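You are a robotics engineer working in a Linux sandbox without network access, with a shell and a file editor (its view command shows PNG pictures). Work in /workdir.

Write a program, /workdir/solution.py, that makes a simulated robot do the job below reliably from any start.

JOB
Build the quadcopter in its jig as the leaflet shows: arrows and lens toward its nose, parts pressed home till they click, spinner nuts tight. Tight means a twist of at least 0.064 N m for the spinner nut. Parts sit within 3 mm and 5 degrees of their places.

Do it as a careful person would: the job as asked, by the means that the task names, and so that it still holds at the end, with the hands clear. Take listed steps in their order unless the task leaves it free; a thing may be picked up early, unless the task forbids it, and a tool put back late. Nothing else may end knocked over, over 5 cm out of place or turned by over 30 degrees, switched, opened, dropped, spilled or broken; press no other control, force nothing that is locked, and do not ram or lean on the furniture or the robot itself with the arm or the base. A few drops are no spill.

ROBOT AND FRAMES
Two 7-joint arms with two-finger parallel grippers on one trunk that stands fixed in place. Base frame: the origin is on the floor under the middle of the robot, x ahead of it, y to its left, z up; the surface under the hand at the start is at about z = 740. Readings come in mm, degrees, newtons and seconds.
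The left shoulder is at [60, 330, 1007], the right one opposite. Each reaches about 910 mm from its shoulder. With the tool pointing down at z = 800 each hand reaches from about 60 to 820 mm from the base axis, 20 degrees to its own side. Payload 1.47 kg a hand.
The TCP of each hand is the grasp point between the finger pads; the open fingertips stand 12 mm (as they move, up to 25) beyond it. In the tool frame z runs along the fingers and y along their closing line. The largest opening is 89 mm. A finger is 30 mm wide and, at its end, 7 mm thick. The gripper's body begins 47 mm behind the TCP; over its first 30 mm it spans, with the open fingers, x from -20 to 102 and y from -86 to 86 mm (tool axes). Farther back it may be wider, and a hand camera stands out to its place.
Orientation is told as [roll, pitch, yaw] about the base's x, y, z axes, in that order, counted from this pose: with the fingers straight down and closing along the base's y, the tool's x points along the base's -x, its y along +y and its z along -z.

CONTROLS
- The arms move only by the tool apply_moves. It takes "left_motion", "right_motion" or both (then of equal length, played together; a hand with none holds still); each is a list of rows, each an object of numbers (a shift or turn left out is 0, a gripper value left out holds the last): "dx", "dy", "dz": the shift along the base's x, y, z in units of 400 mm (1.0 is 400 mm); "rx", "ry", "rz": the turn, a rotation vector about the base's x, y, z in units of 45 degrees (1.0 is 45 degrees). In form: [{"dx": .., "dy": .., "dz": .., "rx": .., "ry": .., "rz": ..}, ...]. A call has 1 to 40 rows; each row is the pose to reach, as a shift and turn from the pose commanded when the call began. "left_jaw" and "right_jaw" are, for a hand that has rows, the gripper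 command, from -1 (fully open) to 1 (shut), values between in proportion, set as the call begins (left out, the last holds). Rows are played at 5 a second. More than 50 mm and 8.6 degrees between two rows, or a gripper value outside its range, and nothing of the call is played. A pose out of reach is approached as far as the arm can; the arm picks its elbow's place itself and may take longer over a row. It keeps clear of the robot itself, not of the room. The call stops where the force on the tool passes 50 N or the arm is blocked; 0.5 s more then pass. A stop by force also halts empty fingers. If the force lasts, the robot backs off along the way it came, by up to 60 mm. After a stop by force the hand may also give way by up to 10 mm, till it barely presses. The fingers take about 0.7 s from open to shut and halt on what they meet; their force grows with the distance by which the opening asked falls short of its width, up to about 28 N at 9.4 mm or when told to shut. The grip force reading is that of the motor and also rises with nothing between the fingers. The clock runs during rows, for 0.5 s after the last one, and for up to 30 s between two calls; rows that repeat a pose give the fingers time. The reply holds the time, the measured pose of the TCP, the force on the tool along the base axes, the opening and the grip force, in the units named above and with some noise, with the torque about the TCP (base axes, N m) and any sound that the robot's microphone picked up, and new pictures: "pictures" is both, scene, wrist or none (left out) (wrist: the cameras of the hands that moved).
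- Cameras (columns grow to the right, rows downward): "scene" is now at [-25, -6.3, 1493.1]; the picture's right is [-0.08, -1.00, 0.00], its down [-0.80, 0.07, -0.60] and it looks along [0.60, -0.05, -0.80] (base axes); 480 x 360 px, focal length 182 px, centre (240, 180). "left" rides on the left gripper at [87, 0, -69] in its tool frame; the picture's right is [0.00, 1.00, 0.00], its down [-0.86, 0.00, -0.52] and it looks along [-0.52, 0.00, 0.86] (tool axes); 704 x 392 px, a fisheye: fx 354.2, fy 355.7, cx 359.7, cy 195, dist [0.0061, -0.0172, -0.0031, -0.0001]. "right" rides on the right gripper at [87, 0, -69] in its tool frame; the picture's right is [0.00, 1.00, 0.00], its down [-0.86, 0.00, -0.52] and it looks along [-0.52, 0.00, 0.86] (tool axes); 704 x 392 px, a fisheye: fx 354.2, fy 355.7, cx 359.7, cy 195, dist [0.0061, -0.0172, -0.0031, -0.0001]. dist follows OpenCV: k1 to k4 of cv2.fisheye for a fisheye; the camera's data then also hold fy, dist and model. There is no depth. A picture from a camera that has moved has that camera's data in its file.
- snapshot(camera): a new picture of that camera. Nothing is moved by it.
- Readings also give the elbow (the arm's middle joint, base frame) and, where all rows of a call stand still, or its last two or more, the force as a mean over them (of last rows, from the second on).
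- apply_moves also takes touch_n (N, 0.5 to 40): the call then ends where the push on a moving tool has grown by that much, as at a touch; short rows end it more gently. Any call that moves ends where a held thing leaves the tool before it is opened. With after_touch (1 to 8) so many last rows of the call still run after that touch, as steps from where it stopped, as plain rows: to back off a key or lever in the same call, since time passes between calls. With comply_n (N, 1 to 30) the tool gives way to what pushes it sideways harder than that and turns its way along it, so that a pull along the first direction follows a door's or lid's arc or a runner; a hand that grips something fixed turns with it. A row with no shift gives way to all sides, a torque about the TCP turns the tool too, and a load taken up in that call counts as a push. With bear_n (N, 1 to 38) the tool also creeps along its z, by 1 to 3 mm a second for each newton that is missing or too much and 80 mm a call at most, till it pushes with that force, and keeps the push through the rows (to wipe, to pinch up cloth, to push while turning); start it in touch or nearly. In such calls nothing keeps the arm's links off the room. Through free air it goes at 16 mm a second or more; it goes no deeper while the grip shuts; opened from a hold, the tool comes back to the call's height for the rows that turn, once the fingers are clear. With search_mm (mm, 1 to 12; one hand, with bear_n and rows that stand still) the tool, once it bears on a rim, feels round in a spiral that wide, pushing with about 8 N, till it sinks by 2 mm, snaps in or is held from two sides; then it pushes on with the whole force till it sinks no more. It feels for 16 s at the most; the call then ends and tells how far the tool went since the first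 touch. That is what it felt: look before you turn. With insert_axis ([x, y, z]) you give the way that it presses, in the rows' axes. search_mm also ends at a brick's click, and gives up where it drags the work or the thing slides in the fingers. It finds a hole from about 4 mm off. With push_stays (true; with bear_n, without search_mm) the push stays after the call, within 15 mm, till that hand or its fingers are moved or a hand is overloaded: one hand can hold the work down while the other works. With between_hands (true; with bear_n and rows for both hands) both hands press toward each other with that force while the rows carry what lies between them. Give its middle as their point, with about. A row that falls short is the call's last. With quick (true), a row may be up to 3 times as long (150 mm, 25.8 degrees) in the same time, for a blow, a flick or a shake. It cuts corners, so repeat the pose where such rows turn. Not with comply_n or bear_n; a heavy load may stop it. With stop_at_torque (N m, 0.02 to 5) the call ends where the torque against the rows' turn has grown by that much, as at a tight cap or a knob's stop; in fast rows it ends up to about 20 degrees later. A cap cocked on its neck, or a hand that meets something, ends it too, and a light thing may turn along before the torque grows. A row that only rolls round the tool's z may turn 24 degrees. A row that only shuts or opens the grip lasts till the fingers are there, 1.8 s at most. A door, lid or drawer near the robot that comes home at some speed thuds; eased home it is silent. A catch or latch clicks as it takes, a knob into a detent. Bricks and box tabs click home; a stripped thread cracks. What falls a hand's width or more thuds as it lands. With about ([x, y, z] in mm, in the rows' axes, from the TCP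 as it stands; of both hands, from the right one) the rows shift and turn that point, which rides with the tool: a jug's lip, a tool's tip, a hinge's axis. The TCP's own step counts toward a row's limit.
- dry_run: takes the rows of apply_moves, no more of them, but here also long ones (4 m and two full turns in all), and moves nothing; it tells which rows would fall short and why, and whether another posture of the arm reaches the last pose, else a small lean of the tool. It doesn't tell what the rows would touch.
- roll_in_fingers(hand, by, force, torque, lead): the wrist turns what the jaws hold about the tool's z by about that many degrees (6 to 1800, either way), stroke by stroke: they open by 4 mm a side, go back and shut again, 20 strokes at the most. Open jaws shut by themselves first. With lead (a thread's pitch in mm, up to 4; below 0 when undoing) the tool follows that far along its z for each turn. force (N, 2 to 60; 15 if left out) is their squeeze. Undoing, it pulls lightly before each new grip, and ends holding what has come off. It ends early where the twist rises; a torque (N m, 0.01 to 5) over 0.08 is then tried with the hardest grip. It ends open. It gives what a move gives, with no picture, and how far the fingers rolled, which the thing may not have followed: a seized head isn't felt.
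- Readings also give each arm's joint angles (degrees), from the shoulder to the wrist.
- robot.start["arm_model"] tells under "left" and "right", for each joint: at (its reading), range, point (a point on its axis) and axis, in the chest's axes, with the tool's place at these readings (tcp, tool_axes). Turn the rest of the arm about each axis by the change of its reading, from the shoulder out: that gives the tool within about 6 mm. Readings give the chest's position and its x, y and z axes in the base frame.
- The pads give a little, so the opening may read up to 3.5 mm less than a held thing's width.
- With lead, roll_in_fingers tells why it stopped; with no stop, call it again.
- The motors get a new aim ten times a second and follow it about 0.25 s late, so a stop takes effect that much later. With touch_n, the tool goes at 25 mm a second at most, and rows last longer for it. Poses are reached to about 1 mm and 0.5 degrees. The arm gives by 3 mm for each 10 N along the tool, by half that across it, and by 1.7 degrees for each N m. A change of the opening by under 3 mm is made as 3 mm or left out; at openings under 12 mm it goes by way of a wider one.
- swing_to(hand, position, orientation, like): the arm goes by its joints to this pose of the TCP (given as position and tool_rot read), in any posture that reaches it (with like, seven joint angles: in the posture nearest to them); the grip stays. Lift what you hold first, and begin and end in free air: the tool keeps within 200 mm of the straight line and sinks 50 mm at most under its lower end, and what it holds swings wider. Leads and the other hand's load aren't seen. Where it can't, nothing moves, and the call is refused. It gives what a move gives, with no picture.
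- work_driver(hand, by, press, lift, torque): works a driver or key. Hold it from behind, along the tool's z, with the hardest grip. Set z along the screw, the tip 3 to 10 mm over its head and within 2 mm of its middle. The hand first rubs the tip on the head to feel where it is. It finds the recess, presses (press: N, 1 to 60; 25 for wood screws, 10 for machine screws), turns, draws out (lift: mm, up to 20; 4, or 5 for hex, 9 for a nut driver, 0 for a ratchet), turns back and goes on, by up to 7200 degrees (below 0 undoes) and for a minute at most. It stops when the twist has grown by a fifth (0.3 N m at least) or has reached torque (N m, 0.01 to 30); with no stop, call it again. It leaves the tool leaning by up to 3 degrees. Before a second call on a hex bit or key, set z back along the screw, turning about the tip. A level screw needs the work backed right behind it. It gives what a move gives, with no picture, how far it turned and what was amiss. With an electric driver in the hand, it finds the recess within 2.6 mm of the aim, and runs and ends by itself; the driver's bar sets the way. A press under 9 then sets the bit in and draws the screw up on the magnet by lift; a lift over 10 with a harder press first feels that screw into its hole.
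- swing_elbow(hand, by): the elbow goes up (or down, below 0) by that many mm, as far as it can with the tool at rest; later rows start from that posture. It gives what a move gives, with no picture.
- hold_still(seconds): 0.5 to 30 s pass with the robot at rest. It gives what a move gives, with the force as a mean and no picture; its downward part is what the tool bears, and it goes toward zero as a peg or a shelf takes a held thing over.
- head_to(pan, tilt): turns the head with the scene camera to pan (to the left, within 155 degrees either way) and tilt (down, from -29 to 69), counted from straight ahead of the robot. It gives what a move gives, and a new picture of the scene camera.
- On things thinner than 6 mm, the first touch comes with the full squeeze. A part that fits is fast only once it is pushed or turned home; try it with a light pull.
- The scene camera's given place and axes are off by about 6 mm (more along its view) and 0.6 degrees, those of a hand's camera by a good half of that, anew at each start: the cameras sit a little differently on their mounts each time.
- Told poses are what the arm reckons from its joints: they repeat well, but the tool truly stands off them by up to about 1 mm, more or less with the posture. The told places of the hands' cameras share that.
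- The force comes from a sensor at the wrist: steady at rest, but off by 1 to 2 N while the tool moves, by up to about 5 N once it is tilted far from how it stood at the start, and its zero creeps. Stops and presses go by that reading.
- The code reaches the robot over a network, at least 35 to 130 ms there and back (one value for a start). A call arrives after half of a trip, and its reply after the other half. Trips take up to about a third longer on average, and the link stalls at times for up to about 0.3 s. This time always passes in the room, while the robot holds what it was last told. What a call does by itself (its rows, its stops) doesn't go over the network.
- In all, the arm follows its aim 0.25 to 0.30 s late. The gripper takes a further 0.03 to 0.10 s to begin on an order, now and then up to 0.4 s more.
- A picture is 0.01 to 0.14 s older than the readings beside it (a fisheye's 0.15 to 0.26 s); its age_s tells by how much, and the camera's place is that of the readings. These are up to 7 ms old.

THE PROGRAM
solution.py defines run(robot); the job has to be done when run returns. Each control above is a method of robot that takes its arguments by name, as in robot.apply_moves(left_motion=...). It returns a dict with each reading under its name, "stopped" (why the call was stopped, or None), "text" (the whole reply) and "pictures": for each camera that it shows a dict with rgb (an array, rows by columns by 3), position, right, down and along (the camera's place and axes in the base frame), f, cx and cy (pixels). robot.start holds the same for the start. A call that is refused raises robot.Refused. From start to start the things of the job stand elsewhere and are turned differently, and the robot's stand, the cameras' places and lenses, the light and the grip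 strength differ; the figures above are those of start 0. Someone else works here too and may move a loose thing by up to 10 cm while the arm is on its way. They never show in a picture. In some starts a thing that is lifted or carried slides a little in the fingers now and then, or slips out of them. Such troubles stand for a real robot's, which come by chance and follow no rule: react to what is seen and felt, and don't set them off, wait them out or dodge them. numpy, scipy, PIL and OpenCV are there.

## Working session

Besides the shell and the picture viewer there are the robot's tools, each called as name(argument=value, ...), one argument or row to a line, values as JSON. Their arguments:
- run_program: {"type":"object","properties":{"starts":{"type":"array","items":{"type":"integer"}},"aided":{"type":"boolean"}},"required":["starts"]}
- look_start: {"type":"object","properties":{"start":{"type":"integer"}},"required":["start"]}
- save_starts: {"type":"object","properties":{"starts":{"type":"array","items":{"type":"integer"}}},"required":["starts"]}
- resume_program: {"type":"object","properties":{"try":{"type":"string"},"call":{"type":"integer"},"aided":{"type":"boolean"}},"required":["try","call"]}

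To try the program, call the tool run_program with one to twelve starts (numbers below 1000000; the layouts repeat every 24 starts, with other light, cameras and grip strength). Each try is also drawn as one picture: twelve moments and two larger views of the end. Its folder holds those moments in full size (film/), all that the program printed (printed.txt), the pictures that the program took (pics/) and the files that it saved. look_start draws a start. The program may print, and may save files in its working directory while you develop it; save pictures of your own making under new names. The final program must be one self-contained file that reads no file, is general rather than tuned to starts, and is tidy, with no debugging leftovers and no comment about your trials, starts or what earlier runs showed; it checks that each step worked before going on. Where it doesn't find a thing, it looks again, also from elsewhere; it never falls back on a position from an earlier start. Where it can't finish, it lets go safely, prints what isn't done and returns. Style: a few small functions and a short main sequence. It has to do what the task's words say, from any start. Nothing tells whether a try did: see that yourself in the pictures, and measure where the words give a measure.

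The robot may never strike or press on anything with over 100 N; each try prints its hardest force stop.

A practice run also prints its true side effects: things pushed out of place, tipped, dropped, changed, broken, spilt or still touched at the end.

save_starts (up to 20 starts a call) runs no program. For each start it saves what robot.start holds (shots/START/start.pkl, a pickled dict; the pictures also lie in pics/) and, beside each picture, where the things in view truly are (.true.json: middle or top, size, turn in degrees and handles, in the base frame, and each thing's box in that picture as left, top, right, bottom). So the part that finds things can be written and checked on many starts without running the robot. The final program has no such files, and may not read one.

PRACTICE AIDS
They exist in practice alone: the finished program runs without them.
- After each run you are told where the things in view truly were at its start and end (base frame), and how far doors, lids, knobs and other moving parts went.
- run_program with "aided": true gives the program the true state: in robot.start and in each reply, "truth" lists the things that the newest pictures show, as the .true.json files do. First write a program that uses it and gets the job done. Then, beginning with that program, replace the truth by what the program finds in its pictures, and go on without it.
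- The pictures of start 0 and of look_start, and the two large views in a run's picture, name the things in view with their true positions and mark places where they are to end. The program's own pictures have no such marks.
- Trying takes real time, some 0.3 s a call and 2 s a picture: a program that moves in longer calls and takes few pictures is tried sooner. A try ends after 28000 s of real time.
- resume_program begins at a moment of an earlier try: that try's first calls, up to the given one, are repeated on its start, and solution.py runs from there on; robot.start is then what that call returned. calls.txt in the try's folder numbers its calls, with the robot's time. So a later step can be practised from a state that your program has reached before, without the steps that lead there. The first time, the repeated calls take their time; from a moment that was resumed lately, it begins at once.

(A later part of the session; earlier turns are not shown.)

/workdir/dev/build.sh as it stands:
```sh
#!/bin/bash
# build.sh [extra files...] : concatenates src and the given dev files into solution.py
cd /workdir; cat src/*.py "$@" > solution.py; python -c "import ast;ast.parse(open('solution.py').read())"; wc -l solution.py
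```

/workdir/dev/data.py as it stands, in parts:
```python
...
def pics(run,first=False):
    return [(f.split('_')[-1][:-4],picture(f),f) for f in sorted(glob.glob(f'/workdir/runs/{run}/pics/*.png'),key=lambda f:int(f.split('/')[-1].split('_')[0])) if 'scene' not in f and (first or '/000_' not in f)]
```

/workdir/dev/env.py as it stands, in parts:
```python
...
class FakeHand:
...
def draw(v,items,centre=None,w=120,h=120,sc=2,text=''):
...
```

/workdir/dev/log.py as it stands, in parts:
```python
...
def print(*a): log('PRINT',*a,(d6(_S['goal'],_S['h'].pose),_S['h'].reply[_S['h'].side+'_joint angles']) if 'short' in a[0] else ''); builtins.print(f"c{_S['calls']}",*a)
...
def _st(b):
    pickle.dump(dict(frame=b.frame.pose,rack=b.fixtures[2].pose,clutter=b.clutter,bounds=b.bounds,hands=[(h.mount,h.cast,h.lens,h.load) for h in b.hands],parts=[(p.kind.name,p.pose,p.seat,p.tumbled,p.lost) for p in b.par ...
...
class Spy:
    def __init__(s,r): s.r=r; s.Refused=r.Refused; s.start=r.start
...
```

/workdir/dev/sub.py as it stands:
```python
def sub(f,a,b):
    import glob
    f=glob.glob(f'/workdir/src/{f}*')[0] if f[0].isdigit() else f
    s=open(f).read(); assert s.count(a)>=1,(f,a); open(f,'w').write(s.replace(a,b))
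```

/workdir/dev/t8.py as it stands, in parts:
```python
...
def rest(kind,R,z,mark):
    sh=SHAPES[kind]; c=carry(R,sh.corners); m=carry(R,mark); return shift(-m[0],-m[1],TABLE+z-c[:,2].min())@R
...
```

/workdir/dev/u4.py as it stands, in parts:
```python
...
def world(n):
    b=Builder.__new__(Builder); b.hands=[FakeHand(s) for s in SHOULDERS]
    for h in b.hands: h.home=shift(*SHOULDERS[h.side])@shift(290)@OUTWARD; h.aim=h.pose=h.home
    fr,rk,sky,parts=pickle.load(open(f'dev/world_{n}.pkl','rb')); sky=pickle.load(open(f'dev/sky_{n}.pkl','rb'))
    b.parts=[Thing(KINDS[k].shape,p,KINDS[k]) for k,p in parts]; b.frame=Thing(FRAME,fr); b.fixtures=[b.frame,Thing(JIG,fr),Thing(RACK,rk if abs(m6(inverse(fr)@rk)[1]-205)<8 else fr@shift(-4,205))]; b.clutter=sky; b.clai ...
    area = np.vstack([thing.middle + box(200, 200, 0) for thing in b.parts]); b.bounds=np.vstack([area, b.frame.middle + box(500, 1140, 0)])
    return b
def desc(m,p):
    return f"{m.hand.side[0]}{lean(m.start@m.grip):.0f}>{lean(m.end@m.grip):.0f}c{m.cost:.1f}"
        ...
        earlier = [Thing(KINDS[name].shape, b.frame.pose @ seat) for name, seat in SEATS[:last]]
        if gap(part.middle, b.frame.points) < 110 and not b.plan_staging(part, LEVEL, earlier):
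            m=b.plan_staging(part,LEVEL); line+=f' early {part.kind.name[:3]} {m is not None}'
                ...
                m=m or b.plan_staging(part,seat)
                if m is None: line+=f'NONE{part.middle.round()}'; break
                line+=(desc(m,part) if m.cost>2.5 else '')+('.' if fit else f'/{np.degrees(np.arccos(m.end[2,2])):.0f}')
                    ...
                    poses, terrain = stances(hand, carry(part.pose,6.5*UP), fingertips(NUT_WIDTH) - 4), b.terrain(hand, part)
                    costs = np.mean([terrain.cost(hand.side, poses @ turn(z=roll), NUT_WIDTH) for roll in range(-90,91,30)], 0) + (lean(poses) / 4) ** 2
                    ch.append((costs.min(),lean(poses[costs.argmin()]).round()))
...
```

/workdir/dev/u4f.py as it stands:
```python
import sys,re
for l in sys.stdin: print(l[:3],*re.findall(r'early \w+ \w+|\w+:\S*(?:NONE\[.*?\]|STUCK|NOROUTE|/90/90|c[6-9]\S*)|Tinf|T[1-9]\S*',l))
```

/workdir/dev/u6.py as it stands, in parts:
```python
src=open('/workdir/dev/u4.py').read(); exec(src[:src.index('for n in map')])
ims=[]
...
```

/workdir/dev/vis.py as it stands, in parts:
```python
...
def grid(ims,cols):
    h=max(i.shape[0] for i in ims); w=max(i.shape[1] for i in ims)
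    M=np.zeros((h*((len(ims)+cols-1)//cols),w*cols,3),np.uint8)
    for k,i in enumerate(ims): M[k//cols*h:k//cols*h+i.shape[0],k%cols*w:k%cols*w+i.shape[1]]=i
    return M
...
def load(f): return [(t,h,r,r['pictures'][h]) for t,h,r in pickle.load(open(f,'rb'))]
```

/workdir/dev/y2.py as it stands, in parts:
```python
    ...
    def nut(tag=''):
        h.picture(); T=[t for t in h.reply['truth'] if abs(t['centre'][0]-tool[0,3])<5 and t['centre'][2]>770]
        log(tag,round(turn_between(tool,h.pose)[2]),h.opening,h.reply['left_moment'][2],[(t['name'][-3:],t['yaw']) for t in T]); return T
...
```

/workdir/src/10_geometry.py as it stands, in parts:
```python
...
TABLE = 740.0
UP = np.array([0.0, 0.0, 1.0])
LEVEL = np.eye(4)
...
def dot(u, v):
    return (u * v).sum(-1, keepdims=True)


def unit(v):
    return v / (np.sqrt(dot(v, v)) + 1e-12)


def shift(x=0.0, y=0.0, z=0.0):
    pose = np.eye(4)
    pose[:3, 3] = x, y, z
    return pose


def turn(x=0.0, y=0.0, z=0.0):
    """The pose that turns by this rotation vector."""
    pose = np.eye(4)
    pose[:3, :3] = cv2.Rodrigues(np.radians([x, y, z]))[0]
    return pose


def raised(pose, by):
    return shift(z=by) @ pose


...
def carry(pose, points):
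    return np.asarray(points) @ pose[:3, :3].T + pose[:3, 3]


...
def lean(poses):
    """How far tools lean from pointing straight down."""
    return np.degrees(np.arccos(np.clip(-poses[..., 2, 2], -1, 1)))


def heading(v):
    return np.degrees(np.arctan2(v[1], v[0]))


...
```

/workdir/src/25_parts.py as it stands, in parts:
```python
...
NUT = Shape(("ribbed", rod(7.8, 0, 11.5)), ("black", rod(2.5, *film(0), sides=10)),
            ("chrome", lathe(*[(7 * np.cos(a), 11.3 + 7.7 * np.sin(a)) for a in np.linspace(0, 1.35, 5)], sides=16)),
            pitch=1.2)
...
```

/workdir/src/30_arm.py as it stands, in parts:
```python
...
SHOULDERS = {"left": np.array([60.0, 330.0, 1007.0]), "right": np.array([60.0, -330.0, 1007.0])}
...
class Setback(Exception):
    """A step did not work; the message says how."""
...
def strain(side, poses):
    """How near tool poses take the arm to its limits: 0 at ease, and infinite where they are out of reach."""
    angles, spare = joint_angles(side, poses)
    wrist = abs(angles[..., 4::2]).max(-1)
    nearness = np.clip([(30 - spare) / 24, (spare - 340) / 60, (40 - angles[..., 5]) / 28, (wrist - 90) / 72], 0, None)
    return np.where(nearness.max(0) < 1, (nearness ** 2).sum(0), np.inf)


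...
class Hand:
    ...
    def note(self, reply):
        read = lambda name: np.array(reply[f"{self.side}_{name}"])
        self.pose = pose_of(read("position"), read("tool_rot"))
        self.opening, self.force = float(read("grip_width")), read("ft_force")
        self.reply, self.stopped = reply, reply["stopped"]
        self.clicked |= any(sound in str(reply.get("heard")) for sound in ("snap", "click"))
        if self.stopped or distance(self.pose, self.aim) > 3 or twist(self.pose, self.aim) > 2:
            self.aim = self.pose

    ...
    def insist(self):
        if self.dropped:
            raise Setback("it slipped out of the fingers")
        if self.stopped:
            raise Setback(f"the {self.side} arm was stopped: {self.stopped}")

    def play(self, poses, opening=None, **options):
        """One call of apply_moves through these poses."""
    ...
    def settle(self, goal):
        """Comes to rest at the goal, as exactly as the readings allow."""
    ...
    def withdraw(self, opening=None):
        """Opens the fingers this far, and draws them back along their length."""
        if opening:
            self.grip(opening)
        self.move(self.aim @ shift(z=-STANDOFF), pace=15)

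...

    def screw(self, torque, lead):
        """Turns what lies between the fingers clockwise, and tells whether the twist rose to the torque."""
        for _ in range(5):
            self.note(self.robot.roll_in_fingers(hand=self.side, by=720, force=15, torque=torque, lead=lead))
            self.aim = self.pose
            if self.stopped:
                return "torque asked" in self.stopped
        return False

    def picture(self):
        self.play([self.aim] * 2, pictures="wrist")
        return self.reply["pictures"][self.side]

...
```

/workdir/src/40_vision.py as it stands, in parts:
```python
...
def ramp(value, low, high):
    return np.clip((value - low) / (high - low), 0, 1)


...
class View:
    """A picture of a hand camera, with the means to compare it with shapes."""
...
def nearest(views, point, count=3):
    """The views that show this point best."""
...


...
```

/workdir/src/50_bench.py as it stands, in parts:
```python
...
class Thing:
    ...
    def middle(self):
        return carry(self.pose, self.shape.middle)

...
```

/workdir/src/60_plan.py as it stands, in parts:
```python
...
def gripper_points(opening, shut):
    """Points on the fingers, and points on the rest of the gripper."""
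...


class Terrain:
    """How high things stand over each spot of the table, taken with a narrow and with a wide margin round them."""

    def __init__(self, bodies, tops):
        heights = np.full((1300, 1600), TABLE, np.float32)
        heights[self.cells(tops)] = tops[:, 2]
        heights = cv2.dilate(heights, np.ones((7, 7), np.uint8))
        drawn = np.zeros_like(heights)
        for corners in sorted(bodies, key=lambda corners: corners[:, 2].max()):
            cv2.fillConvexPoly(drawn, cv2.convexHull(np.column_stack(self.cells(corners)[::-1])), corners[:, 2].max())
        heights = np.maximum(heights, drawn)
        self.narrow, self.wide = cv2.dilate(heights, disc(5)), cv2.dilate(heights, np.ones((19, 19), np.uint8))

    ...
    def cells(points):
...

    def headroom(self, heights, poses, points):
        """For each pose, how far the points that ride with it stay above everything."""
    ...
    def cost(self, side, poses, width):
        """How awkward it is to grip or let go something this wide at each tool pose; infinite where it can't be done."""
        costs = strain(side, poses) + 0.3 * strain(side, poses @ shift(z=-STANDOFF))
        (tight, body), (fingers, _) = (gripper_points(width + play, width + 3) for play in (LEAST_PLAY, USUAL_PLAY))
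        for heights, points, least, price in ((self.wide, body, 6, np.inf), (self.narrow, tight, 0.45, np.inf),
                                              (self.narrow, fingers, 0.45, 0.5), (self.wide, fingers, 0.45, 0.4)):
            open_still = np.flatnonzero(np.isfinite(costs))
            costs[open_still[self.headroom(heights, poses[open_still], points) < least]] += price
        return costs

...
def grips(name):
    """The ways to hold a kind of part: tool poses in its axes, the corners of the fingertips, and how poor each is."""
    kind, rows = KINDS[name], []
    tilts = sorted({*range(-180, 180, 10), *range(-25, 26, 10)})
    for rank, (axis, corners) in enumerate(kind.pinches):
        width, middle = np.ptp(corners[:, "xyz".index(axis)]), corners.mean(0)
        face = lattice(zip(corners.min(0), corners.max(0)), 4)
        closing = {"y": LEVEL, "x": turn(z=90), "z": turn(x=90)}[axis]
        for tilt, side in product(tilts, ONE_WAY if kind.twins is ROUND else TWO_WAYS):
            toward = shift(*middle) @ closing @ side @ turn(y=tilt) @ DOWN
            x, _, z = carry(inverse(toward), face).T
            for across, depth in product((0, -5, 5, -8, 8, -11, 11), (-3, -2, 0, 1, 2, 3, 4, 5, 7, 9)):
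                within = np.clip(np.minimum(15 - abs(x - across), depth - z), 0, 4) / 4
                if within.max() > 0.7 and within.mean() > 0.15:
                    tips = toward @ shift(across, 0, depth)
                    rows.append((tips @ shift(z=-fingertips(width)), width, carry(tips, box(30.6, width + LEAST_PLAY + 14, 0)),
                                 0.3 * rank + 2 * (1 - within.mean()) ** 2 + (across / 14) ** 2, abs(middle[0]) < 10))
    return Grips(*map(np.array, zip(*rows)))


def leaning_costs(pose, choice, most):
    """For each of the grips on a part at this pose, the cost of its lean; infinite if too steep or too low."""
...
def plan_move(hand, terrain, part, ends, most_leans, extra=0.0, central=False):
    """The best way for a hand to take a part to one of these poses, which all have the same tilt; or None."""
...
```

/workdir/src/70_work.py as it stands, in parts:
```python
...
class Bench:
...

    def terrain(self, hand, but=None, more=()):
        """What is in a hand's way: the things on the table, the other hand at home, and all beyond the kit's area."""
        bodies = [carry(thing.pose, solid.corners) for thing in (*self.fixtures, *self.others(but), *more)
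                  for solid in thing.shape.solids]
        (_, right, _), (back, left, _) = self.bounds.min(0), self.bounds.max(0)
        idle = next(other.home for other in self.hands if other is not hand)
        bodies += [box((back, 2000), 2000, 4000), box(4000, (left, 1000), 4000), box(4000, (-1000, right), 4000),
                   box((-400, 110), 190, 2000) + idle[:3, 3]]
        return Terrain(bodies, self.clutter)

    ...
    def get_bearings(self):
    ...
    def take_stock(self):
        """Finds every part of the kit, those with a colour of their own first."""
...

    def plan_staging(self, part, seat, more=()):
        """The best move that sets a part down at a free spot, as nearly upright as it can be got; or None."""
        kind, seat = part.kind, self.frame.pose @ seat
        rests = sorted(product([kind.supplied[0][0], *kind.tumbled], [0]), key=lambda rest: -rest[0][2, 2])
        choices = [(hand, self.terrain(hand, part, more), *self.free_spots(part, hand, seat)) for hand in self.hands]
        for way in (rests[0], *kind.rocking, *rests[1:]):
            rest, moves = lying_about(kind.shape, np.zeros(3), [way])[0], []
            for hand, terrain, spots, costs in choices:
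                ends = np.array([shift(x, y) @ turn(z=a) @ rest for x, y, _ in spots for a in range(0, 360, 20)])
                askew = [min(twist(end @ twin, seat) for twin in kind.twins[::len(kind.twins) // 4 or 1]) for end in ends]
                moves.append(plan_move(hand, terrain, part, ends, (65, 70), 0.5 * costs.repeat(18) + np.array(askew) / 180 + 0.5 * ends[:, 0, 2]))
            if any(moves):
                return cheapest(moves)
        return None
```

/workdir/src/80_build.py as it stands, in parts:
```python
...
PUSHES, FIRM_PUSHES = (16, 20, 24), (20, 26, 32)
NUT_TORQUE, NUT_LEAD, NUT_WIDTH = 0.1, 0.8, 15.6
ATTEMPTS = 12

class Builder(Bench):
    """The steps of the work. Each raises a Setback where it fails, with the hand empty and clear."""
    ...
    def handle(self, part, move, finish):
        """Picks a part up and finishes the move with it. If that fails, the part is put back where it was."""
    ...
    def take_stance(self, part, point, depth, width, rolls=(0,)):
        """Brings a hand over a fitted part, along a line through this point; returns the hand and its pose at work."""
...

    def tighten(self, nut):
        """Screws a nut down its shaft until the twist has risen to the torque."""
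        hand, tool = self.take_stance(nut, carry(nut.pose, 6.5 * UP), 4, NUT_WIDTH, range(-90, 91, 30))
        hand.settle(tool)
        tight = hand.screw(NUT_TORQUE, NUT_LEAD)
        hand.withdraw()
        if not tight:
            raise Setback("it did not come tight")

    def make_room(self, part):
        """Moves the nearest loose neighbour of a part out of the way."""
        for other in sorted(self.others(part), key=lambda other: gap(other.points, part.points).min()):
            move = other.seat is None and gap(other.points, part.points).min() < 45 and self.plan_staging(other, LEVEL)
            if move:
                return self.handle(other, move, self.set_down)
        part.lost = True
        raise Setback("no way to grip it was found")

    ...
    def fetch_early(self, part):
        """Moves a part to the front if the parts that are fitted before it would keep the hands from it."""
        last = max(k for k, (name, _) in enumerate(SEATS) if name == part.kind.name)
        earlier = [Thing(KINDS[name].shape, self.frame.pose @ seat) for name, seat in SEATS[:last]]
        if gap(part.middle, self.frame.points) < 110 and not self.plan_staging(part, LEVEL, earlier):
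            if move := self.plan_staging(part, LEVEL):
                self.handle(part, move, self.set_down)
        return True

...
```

```bash
cd /workdir; grep -v STOP runs/038_start0/log.txt | cut -c1-330
```

```text
[708s c348]  0 22.4 0.0 [('ler', -41.0), ('tor', 96.0), ('nut', 101.0)]
[708s c348] {'name': 'spinner nut', 'centre': [681.0, 44.0, 809.0], 'size': [16.0, 16.0, 19.0], 'yaw': 101.0, 'tilt': 0, 'foot_top_z': [799.0, 819.0]}
[788s c382] r10 -10 15.1 -0.02 [('ler', -41.0), ('tor', 96.0), ('nut', 130.0)]
[791s c384] r16 -16 15.1 0.0 [('ler', -41.0), ('tor', 96.0), ('nut', 125.0)]
[793s c386] r22 -22 15.1 0.04 [('ler', -41.0), ('tor', 96.0), ('nut', 119.0)]
[795s c388] r28 -28 15.1 0.04 [('ler', -41.0), ('tor', 96.0), ('nut', 113.0)]
[797s c390] r34 -34 15.1 0.08 [('ler', -41.0), ('tor', 96.0), ('nut', 107.0)]
[799s c392] r40 -40 15.1 0.1 [('ler', -41.0), ('tor', 96.0), ('nut', 101.0)]
[801s c394] r46 -46 15.1 0.1 [('ler', -41.0), ('tor', 96.0), ('nut', 101.0)]
[803s c396] r52 -52 15.6 0.1 [('ler', -41.0), ('tor', 96.0), ('nut', 101.0)]
[805s c398] r58 -58 15.6 0.08 [('ler', -41.0), ('tor', 96.0), ('nut', 101.0)]
[807s c400] r64 -64 15.1 0.06 [('ler', -41.0), ('tor', 96.0), ('nut', 101.0)]
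[810s c402] opened -64 24.4 -0.01 [('ler', -41.0), ('tor', 96.0), ('nut', 101.0)]
[812s c404] back -4 24.4 -0.01 [('ler', -41.0), ('tor', 96.0), ('nut', 101.0)]
[816s c406] shut -4 15.6 0.0 [('ler', -41.0), ('tor', 96.0), ('nut', 101.0)]
[818s c408] on -8 15.6 0.11 [('ler', -41.0), ('tor', 95.0), ('nut', 100.0)]
[820s c410] on -14 15.6 0.08 [('ler', -41.0), ('tor', 95.0), ('nut', 101.0)]
[822s c412] on -19 15.1 0.05 [('ler', -41.0), ('tor', 96.0), ('nut', 101.0)]
[824s c414] on -24 15.1 0.07 [('ler', -41.0), ('tor', 96.0), ('nut', 101.0)]
[827s c416] opened -24 24.4 0.0 [('ler', -41.0), ('tor', 96.0), ('nut', 101.0)]
```

```bash
cd /workdir; python - <<'E'
exec(open('dev/sub.py').read())
s=open('src/30_arm.py').read()
a=s.index('    def screw('); b=s.index('    def picture(')
s=s[:a]+'''    def wring(self, end, opening, calls):
        """Turns what lies between the fingers by a quarter turn clockwise, in so many calls; returns the most twist felt."""
        rows = [end @ turn(z=a) for a in np.linspace(-90, 0, 9)]
        self.play([self.aim] * 2 + rows[6::-2], opening=opening)
        idle, twists = self.twist, []
        for poses in np.array_split([rows[0]] * 3 + rows[1:], calls):
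            self.play(poses, opening=0)
            self.insist()
            twists.append(self.twist - idle)
        return max(twists)

'''+s[b:]
open('src/30_arm.py','w').write(s)
sub('30','''        self.opening, self.force = float(read("grip_width")), read("ft_force")''','''        self.opening, self.force, self.twist = float(read("grip_width")), read("ft_force"), read("moment")[2]''')
s=open('src/80_build.py').read()
a=s.index('    def tighten('); b=s.index('    def make_room(')
s=s[:a]+'''    def tighten(self, nut):
        """Screws a nut down its shaft until the fingers slip on it. Once it bears, its twist is read all along the stroke."""
        hand, tool = self.take_stance(nut, carry(nut.pose, 6.5 * UP), 4, NUT_WIDTH, range(-90, 1, 18))
        hand.settle(tool)
        felt = 0
        for stroke in range(STROKES):
            bearing = felt > 0.5 * TIGHT
            felt = hand.wring(raised(tool, -min(2.5, stroke * NUT_LEAD / 4)), NUT_WIDTH + 8, 11 if bearing else 1)
            if hand.opening < NUT_WIDTH - 3 or (bearing and felt > 1.05 * TIGHT):
                break
        gone = hand.opening < NUT_WIDTH - 3
        hand.withdraw(NUT_WIDTH + 8)
        if gone:
            raise Setback("it is not on its shaft")
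        return felt > TIGHT

'''+s[b:]
open('src/80_build.py','w').write(s)
sub('80',"NUT_TORQUE, NUT_LEAD, NUT_WIDTH = 0.1, 0.8, 15.6\nATTEMPTS = 12","TIGHT, NUT_LEAD, NUT_WIDTH = 0.064, 0.8, 15.6\nATTEMPTS, STROKES = 12, 36")
sub('dev/u4.py',"range(-90,91,30)","range(-90,1,18)")
sub('70',"+ np.array(askew) / 180 + 0.5 * ends[:, 0, 2]))","+ np.array(askew) / 180 + averted))")
sub('70',"                moves.append(plan_move(hand, terrain, part, ends, (65","                averted = 1 + dot(ends[:, :2, 2], unit(ends[:, :2, 3] - SHOULDERS[hand.side][:2]))[:, 0] * (abs(rest[2, 2]) < 0.5)\n                moves.append(plan_move(hand, terrain, part, ends, (65")
E
(python dev/u4.py 0 1 2 3 4 5 > /tmp/a1 2>&1 & python dev/u4.py 6 7 8 9 10 11 >/tmp/a2 2>&1; wait); cat /tmp/a1 /tmp/a2 | python dev/u4f.py
cat > dev/u9.py <<'E'
import sys; __name__='x'
exec(open('/workdir/dev/u4.py').read())
ims=[]
for n,x,y in eval(sys.argv[1]):
    b=world(n); part=min(b.parts,key=lambda p:np.linalg.norm(p.middle[:2]-(x,y)))
    P=pics(f'016_start{n}'); fr,M=pickle.load(open(f'dev/cal_{n}.pkl','rb')); H={s:FakeHand(s,M[s]) for s in('left','right')}
    V=[View(H[s],p,89) for s,p,f in P]; v=nearest(V,part.middle)[0]
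    ims.append(draw(v,[(part.shape,part.pose)],part.middle,125,125,2,f'{n} {part.kind.name}'))
    T=b.terrain(b.hands[0],part); i,j=T.cells(part.middle); m=T.narrow[i-83:i+83,j-83:j+83][::-1,::-1]
    im=cv2.applyColorMap(np.clip((m-TABLE)*3,0,255).astype('u1'),cv2.COLORMAP_TURBO); 
    for p in part.points: im[int(np.clip(83-p[0]+part.middle[0],0,165)),int(np.clip(83-p[1]+part.middle[1],0,165))]=255
    ims.append(cv2.resize(im,(250,250),interpolation=cv2.INTER_NEAREST))
cv2.imwrite('v/a.png',grid(ims,6))
E
rm -f v/a.png; python dev/u9.py "[(0,541,-125),(3,514,106),(5,898,170),(8,591,-186),(9,784,322),(11,551,-191)]"
```

```text
0:  early ant False ant:NONE[ 541. -125.  747.]
1:  nut:/90/90/90STUCK T2.3,4
2:  mot:/90r14>66c6.8/14. cam:r20>20c6.6. pin:/0r20>20c4.5.NOROUTE nut:r20>20c3.6/90/90/90STUCK T5.7,9
3:  early nut False early nut True mot:r10>68c6.1/22. nut:NONE[514. 106. 748.] nut:/90/90/90STUCK
4:  mot:r30>20c3.4/90r14>66c7.9/14. nut:/90/90/90STUCK
5:  fli:NONE[898. 170. 744.] nut:/90/90/90STUCK
6:  mot:l30>60c6.1/0. mot:/90r41>36c6.6/14NOROUTE
7:  mot:r30>60c6.8/0. T2.2,4 nut:r10>66c6.5/14.T0.4,0
8:  mot:/90r41>36c6.5/14. mot:r10>68c6.0/22. gre:NONE[ 591. -186.  748.] T2.0,4 T1.0,2
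9:  rec:NONE[784. 322. 749.] nut:r65>11c6.0/14.T0.4,0
10: early nut True nut:/90/90/90STUCK
11: mot:r30>20c3.7/90r41>36c6.3/14. mot:r30>60c6.0/0. gre:NONE[ 551. -191.  747.]
```

View /workdir/v/a.png

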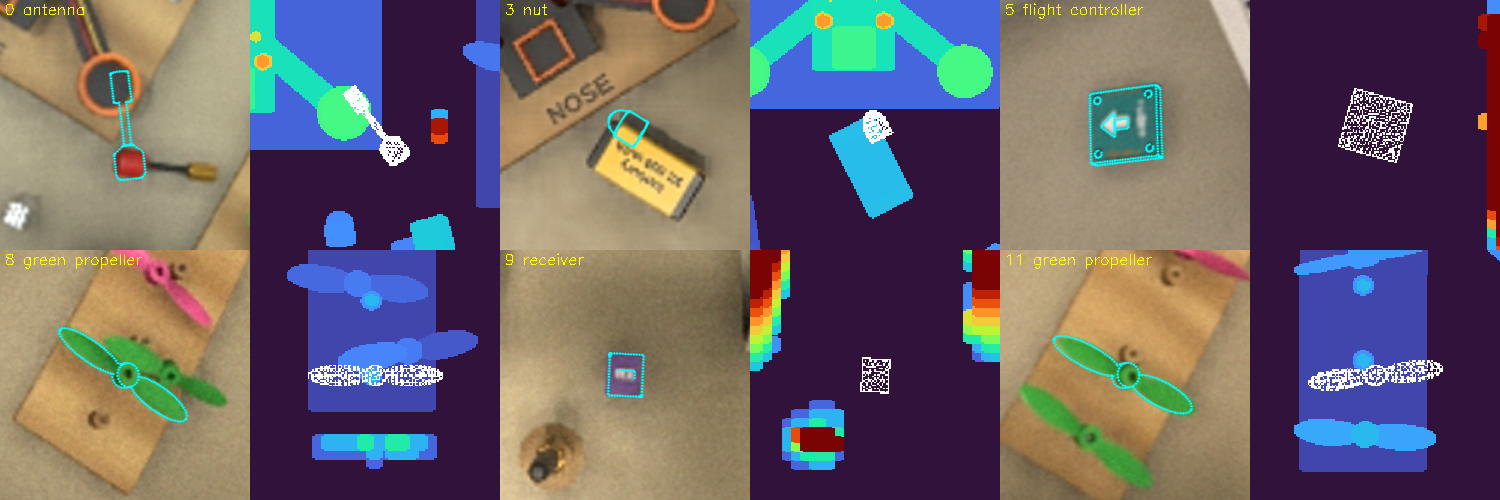

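```bash
cd /workdir; cat > dev/u10.py <<'E'
import sys; __name__='x'
exec(open('/workdir/dev/u4.py').read())
def why(b,part,most=65):
    ch=grips(part.kind.name); starts=np.array([part.pose@t for t in part.kind.twins])
    for h in b.hands:
        T=b.terrain(h,part); c=np.array([leaning_costs(s,ch,most) for s in starts]); w,g=np.nonzero(np.isfinite(c)); P=starts[w]@ch.tools[g]
        ok=np.isfinite(strain(h.side,P)); ok2=ok&np.isfinite(strain(h.side,P@shift(z=-50))); out=f'  {h.side} grips {len(P)} reach {ok.sum()} standoff {ok2.sum()}'
        P,W=P[ok2],ch.widths[g][ok2]
        for wd in set(W):
            fin,body=gripper_points(wd+5,wd+3); Q=P[W==wd]; hb,hn,hf=T.headroom(T.wide,Q,body),T.headroom(T.narrow,Q,body),T.headroom(T.narrow,Q,fin)
            out+=f' | w{wd} lean {lean(Q).min():.0f}-{lean(Q).max():.0f} body {hb.max():.0f} narrow {hn.max():.0f} fingers {hf.max():.1f} both {((hb>6)&(hf>.45)).sum()}'
        print(out)
if len(sys.argv)>1:
  for n,x,y in eval(sys.argv[1]):
    b=world(n); part=min(b.parts,key=lambda p:np.linalg.norm(p.middle[:2]-(x,y))); print(n,part.kind.name); why(b,part)
E
python dev/u10.py "[(5,898,170),(9,784,322),(11,551,-191)]"; python - <<'E'
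import sys; sys.argv=['x']
exec(open('/workdir/dev/u10.py').read())
b=world(1)
for part in [p for p in b.parts if p.shape is NUT]:
    for k in range(3):
        m=b.plan_staging(part,LEVEL); print(part.middle.round(),round(heading(part.pose[:3,2])),desc(m,part),m.end[:3,3],m.end[:3,2],round(heading(m.end[:3,2])))
        part.pose=m.end
        if m.end[2,2]>.5: break
E
```

```text
5 flight controller
  left grips 416 reach 0 standoff 0
  right grips 416 reach 0 standoff 0
9 receiver
  left grips 5664 reach 546 standoff 536 | w17.5 lean 0-40 body 3 narrow 14 fingers 11.6 both 0
  right grips 5664 reach 0 standoff 0
11 green propeller
  left grips 1830 reach 726 standoff 710 | w13.0 lean 5-59 body 30 narrow 32 fingers -1.6 both 0
  right grips 1830 reach 1830 standoff 1830 | w13.0 lean 5-61 body 34 narrow 39 fingers -1.3 both 0
[ 787. -336.  748.] -22 r30>10c2.2 [ 435.4  -238.03  747.8 ] [-0.94 -0.34  0.  ] -160
[ 427. -241.  748.] -160 r10>10c0.7 [ 435.4  -238.03  747.8 ] [-0.94 -0.34  0.  ] -160
[ 427. -241.  748.] -160 r10>10c0.7 [ 435.4  -238.03  747.8 ] [-0.94 -0.34  0.  ] -160
[ 487. -185.  748.] -102 r60>16c5.4 [ 471.39 -180.    741.89] [-0.24  0.    0.97] 180
[ 479. -322.  748.] -113 r60>16c5.3 [ 471.39 -320.    741.89] [-0.24  0.    0.97] 180
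[ 744. -283.  748.] 173 r20>10c2.3 [ 535.75 -340.    747.8 ] [-1.  0.  0.] 180
[ 526. -340.  748.] 180 r10>10c1.0 [ 535.75 -340.    747.8 ] [-1.  0.  0.] 180
[ 526. -340.  748.] 180 r10>10c1.0 [ 535.75 -340.    747.8 ] [-1.  0.  0.] 180
```

```bash
cd /workdir; python - <<'E'
exec(open('dev/sub.py').read())
sub('70',"averted = 1 + dot(ends[:, :2, 2], unit(ends[:, :2, 3] - SHOULDERS[hand.side][:2]))[:, 0] * (abs(rest[2, 2]) < 0.5)","averted = 3 * ramp(dot(ends[:, :2, 2], unit(ends[:, :2, 3] - SHOULDERS[hand.side][:2]))[:, 0], -0.3, -1)")
sub('60',"within.mean() > 0.15:","within.mean() > 0.05:")
sub('60',"0.3 * rank + 2 * (1 - within.mean()) ** 2 + (across / 14) ** 2,","0.3 * rank + 2 * (1 - within.mean()) ** 2 + (0.12 / within.mean()) ** 2 + (across / 14) ** 2,")
sub('60',"""((self.wide, body, 6, np.inf), (self.narrow, tight, 0.45, np.inf),
                                              (self.narrow, fingers, 0.45, 0.5),""","""((self.narrow, tight, 0.45, np.inf), (self.narrow, body, 9, np.inf),
                                              (self.wide, body, 6, 6), (self.narrow, fingers, 0.45, 0.5),""")
E
python dev/u10.py "[(5,898,170)]"; (python dev/u4.py 0 1 2 3 4 5 > /tmp/a1 2>&1 & python dev/u4.py 6 7 8 9 10 11 >/tmp/a2 2>&1; wait); cat /tmp/a1 /tmp/a2 | python dev/u4f.py
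cat > dev/y3.py <<'E'

def _run(robot):
    b=Builder(robot)
    try: b.get_bearings(); b.take_stock(); _st(b)
    except Setback as e: print(str(e))
E
dev/build.sh dev/log.py dev/y3.py
```

```text
5 flight controller
  left grips 736 reach 4 standoff 2 | w39.7 lean 40-40 body 33 narrow 33 fingers 1.7 both 2
  right grips 736 reach 0 standoff 0
0:  gre:r2>0c9.6. nut:/90r50>18c9.8/22.T0.4,0
1:  T2.3,4
2:  cam:r20>20c6.7. bat:r0>0c7.2. gre:r1>0c7.2. pin:/0r20>20c4.6.NOROUTE gre:r2>0c7.3. T5.7,9
3:  early nut False early nut True rec:l0>0c8.5. nut:NONE[514. 106. 748.] nut:r10>58c9.4/22.T0.4,0
4:  rec:l5>5c8.6. gre:r1>0c7.2.
5:  fli:l40>40c9.2/0. nut:r10>58c9.3/22.T0.4,0
6: 
7:  mot:r30>60c6.0/0. mot:r41>36c9.9/14. bat:l5>5c7.2. gre:l15>15c9.6. T2.2,4
8:  rec:l20>20c8.2/0l5>5c2.9. gre:NONE[ 591. -186.  748.] T2.0,4 T1.0,2
9:  mot:l30>60c9.6/0. mot:r30>60c9.8/0. mot:/90r30>60c9.7/0. rec:l5>5c9.4. ant:l26>60c8.0. gre:l3>0c8.1/0. nut:/90/90/90STUCK
10: early nut True gre:r3>0c7.2. nut:/90l10>58c8.9/22.T0.4,0
11: gre:NONE[ 551. -191.  747.]
1721 solution.py
```

```bash
cd /workdir; python - <<'E'
exec(open('dev/sub.py').read())
sub('60',"""((self.narrow, tight, 0.45, np.inf), (self.narrow, body, 9, np.inf),
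                                              (self.wide, body, 6, 6), (self.narrow, fingers, 0.45, 0.5),""","""((self.wide, body, 6, np.inf), (self.narrow, tight, 0.45, np.inf),
                                              (self.narrow, fingers, 0.45, 0.5),""")
sub('60',"def __init__(self, bodies, tops):","def __init__(self, bodies, tops, margin):")
sub('60',"cv2.dilate(heights, np.ones((19, 19), np.uint8))","cv2.dilate(heights, np.ones((2 * margin + 1,) * 2, np.uint8))")
sub('70',"def terrain(self, hand, but=None, more=()):","def terrain(self, hand, but=None, more=(), margin=9):")
sub('70',"return Terrain(bodies, self.clutter)","return Terrain(bodies, self.clutter, margin)")
sub('70',"def plan_staging(self, part, seat, more=()):","def plan_staging(self, part, seat, **surroundings):")
sub('70',"self.terrain(hand, part, more)","self.terrain(hand, part, **surroundings)")
sub('80',"self.plan_staging(part, LEVEL, earlier)","self.plan_staging(part, LEVEL, more=earlier)")
sub('80','''        """Moves the nearest loose neighbour of a part out of the way."""''','''        """Moves the nearest loose neighbour of a part out of the way, or else the part itself, with less room to spare."""''')
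sub('80','''        part.lost = True
        raise Setback("no way to grip''','''        if move := self.plan_staging(part, LEVEL, margin=3):
            return self.handle(part, move, self.set_down)
        part.lost = True
        raise Setback("no way to grip''')
sub('dev/u4.py',"LEVEL, earlier)","LEVEL, more=earlier)")
sub('dev/u4.py',"                if m is None: line","                if m is None: m=b.plan_staging(part,seat,margin=3); line+='TIGHT'\n                if m is None: line")
sub('dev/u4f.py',"STUCK|","STUCK|TIGHT|")
E
(python dev/u4.py 0 1 2 3 4 5 > /tmp/a1 2>&1 & python dev/u4.py 6 7 8 9 10 11 >/tmp/a2 2>&1; wait); cat /tmp/a1 /tmp/a2 | python dev/u4f.py; dev/build.sh dev/log.py dev/y3.py
```

```text
0:  early ant False ant:TIGHTNONE[ 541. -125.  747.]
1:  T2.3,4
2:  cam:r20>20c6.7. pin:/0r20>20c4.6.NOROUTE T5.7,9
3:  early nut False early nut True nut:TIGHTNONE[514. 106. 748.]
4: 
5:  fli:l40>40c9.2/0.
6: 
7:  mot:r30>60c6.0/0. T2.2,4
8:  gre:TIGHTNONE[ 591. -186.  748.] T2.0,4 T1.0,2
9:  rec:TIGHT nut:/90/90/90STUCK
10: early nut True nut:/90/90/90STUCK
11: gre:TIGHTNONE[ 551. -191.  747.]
1723 solution.py
```

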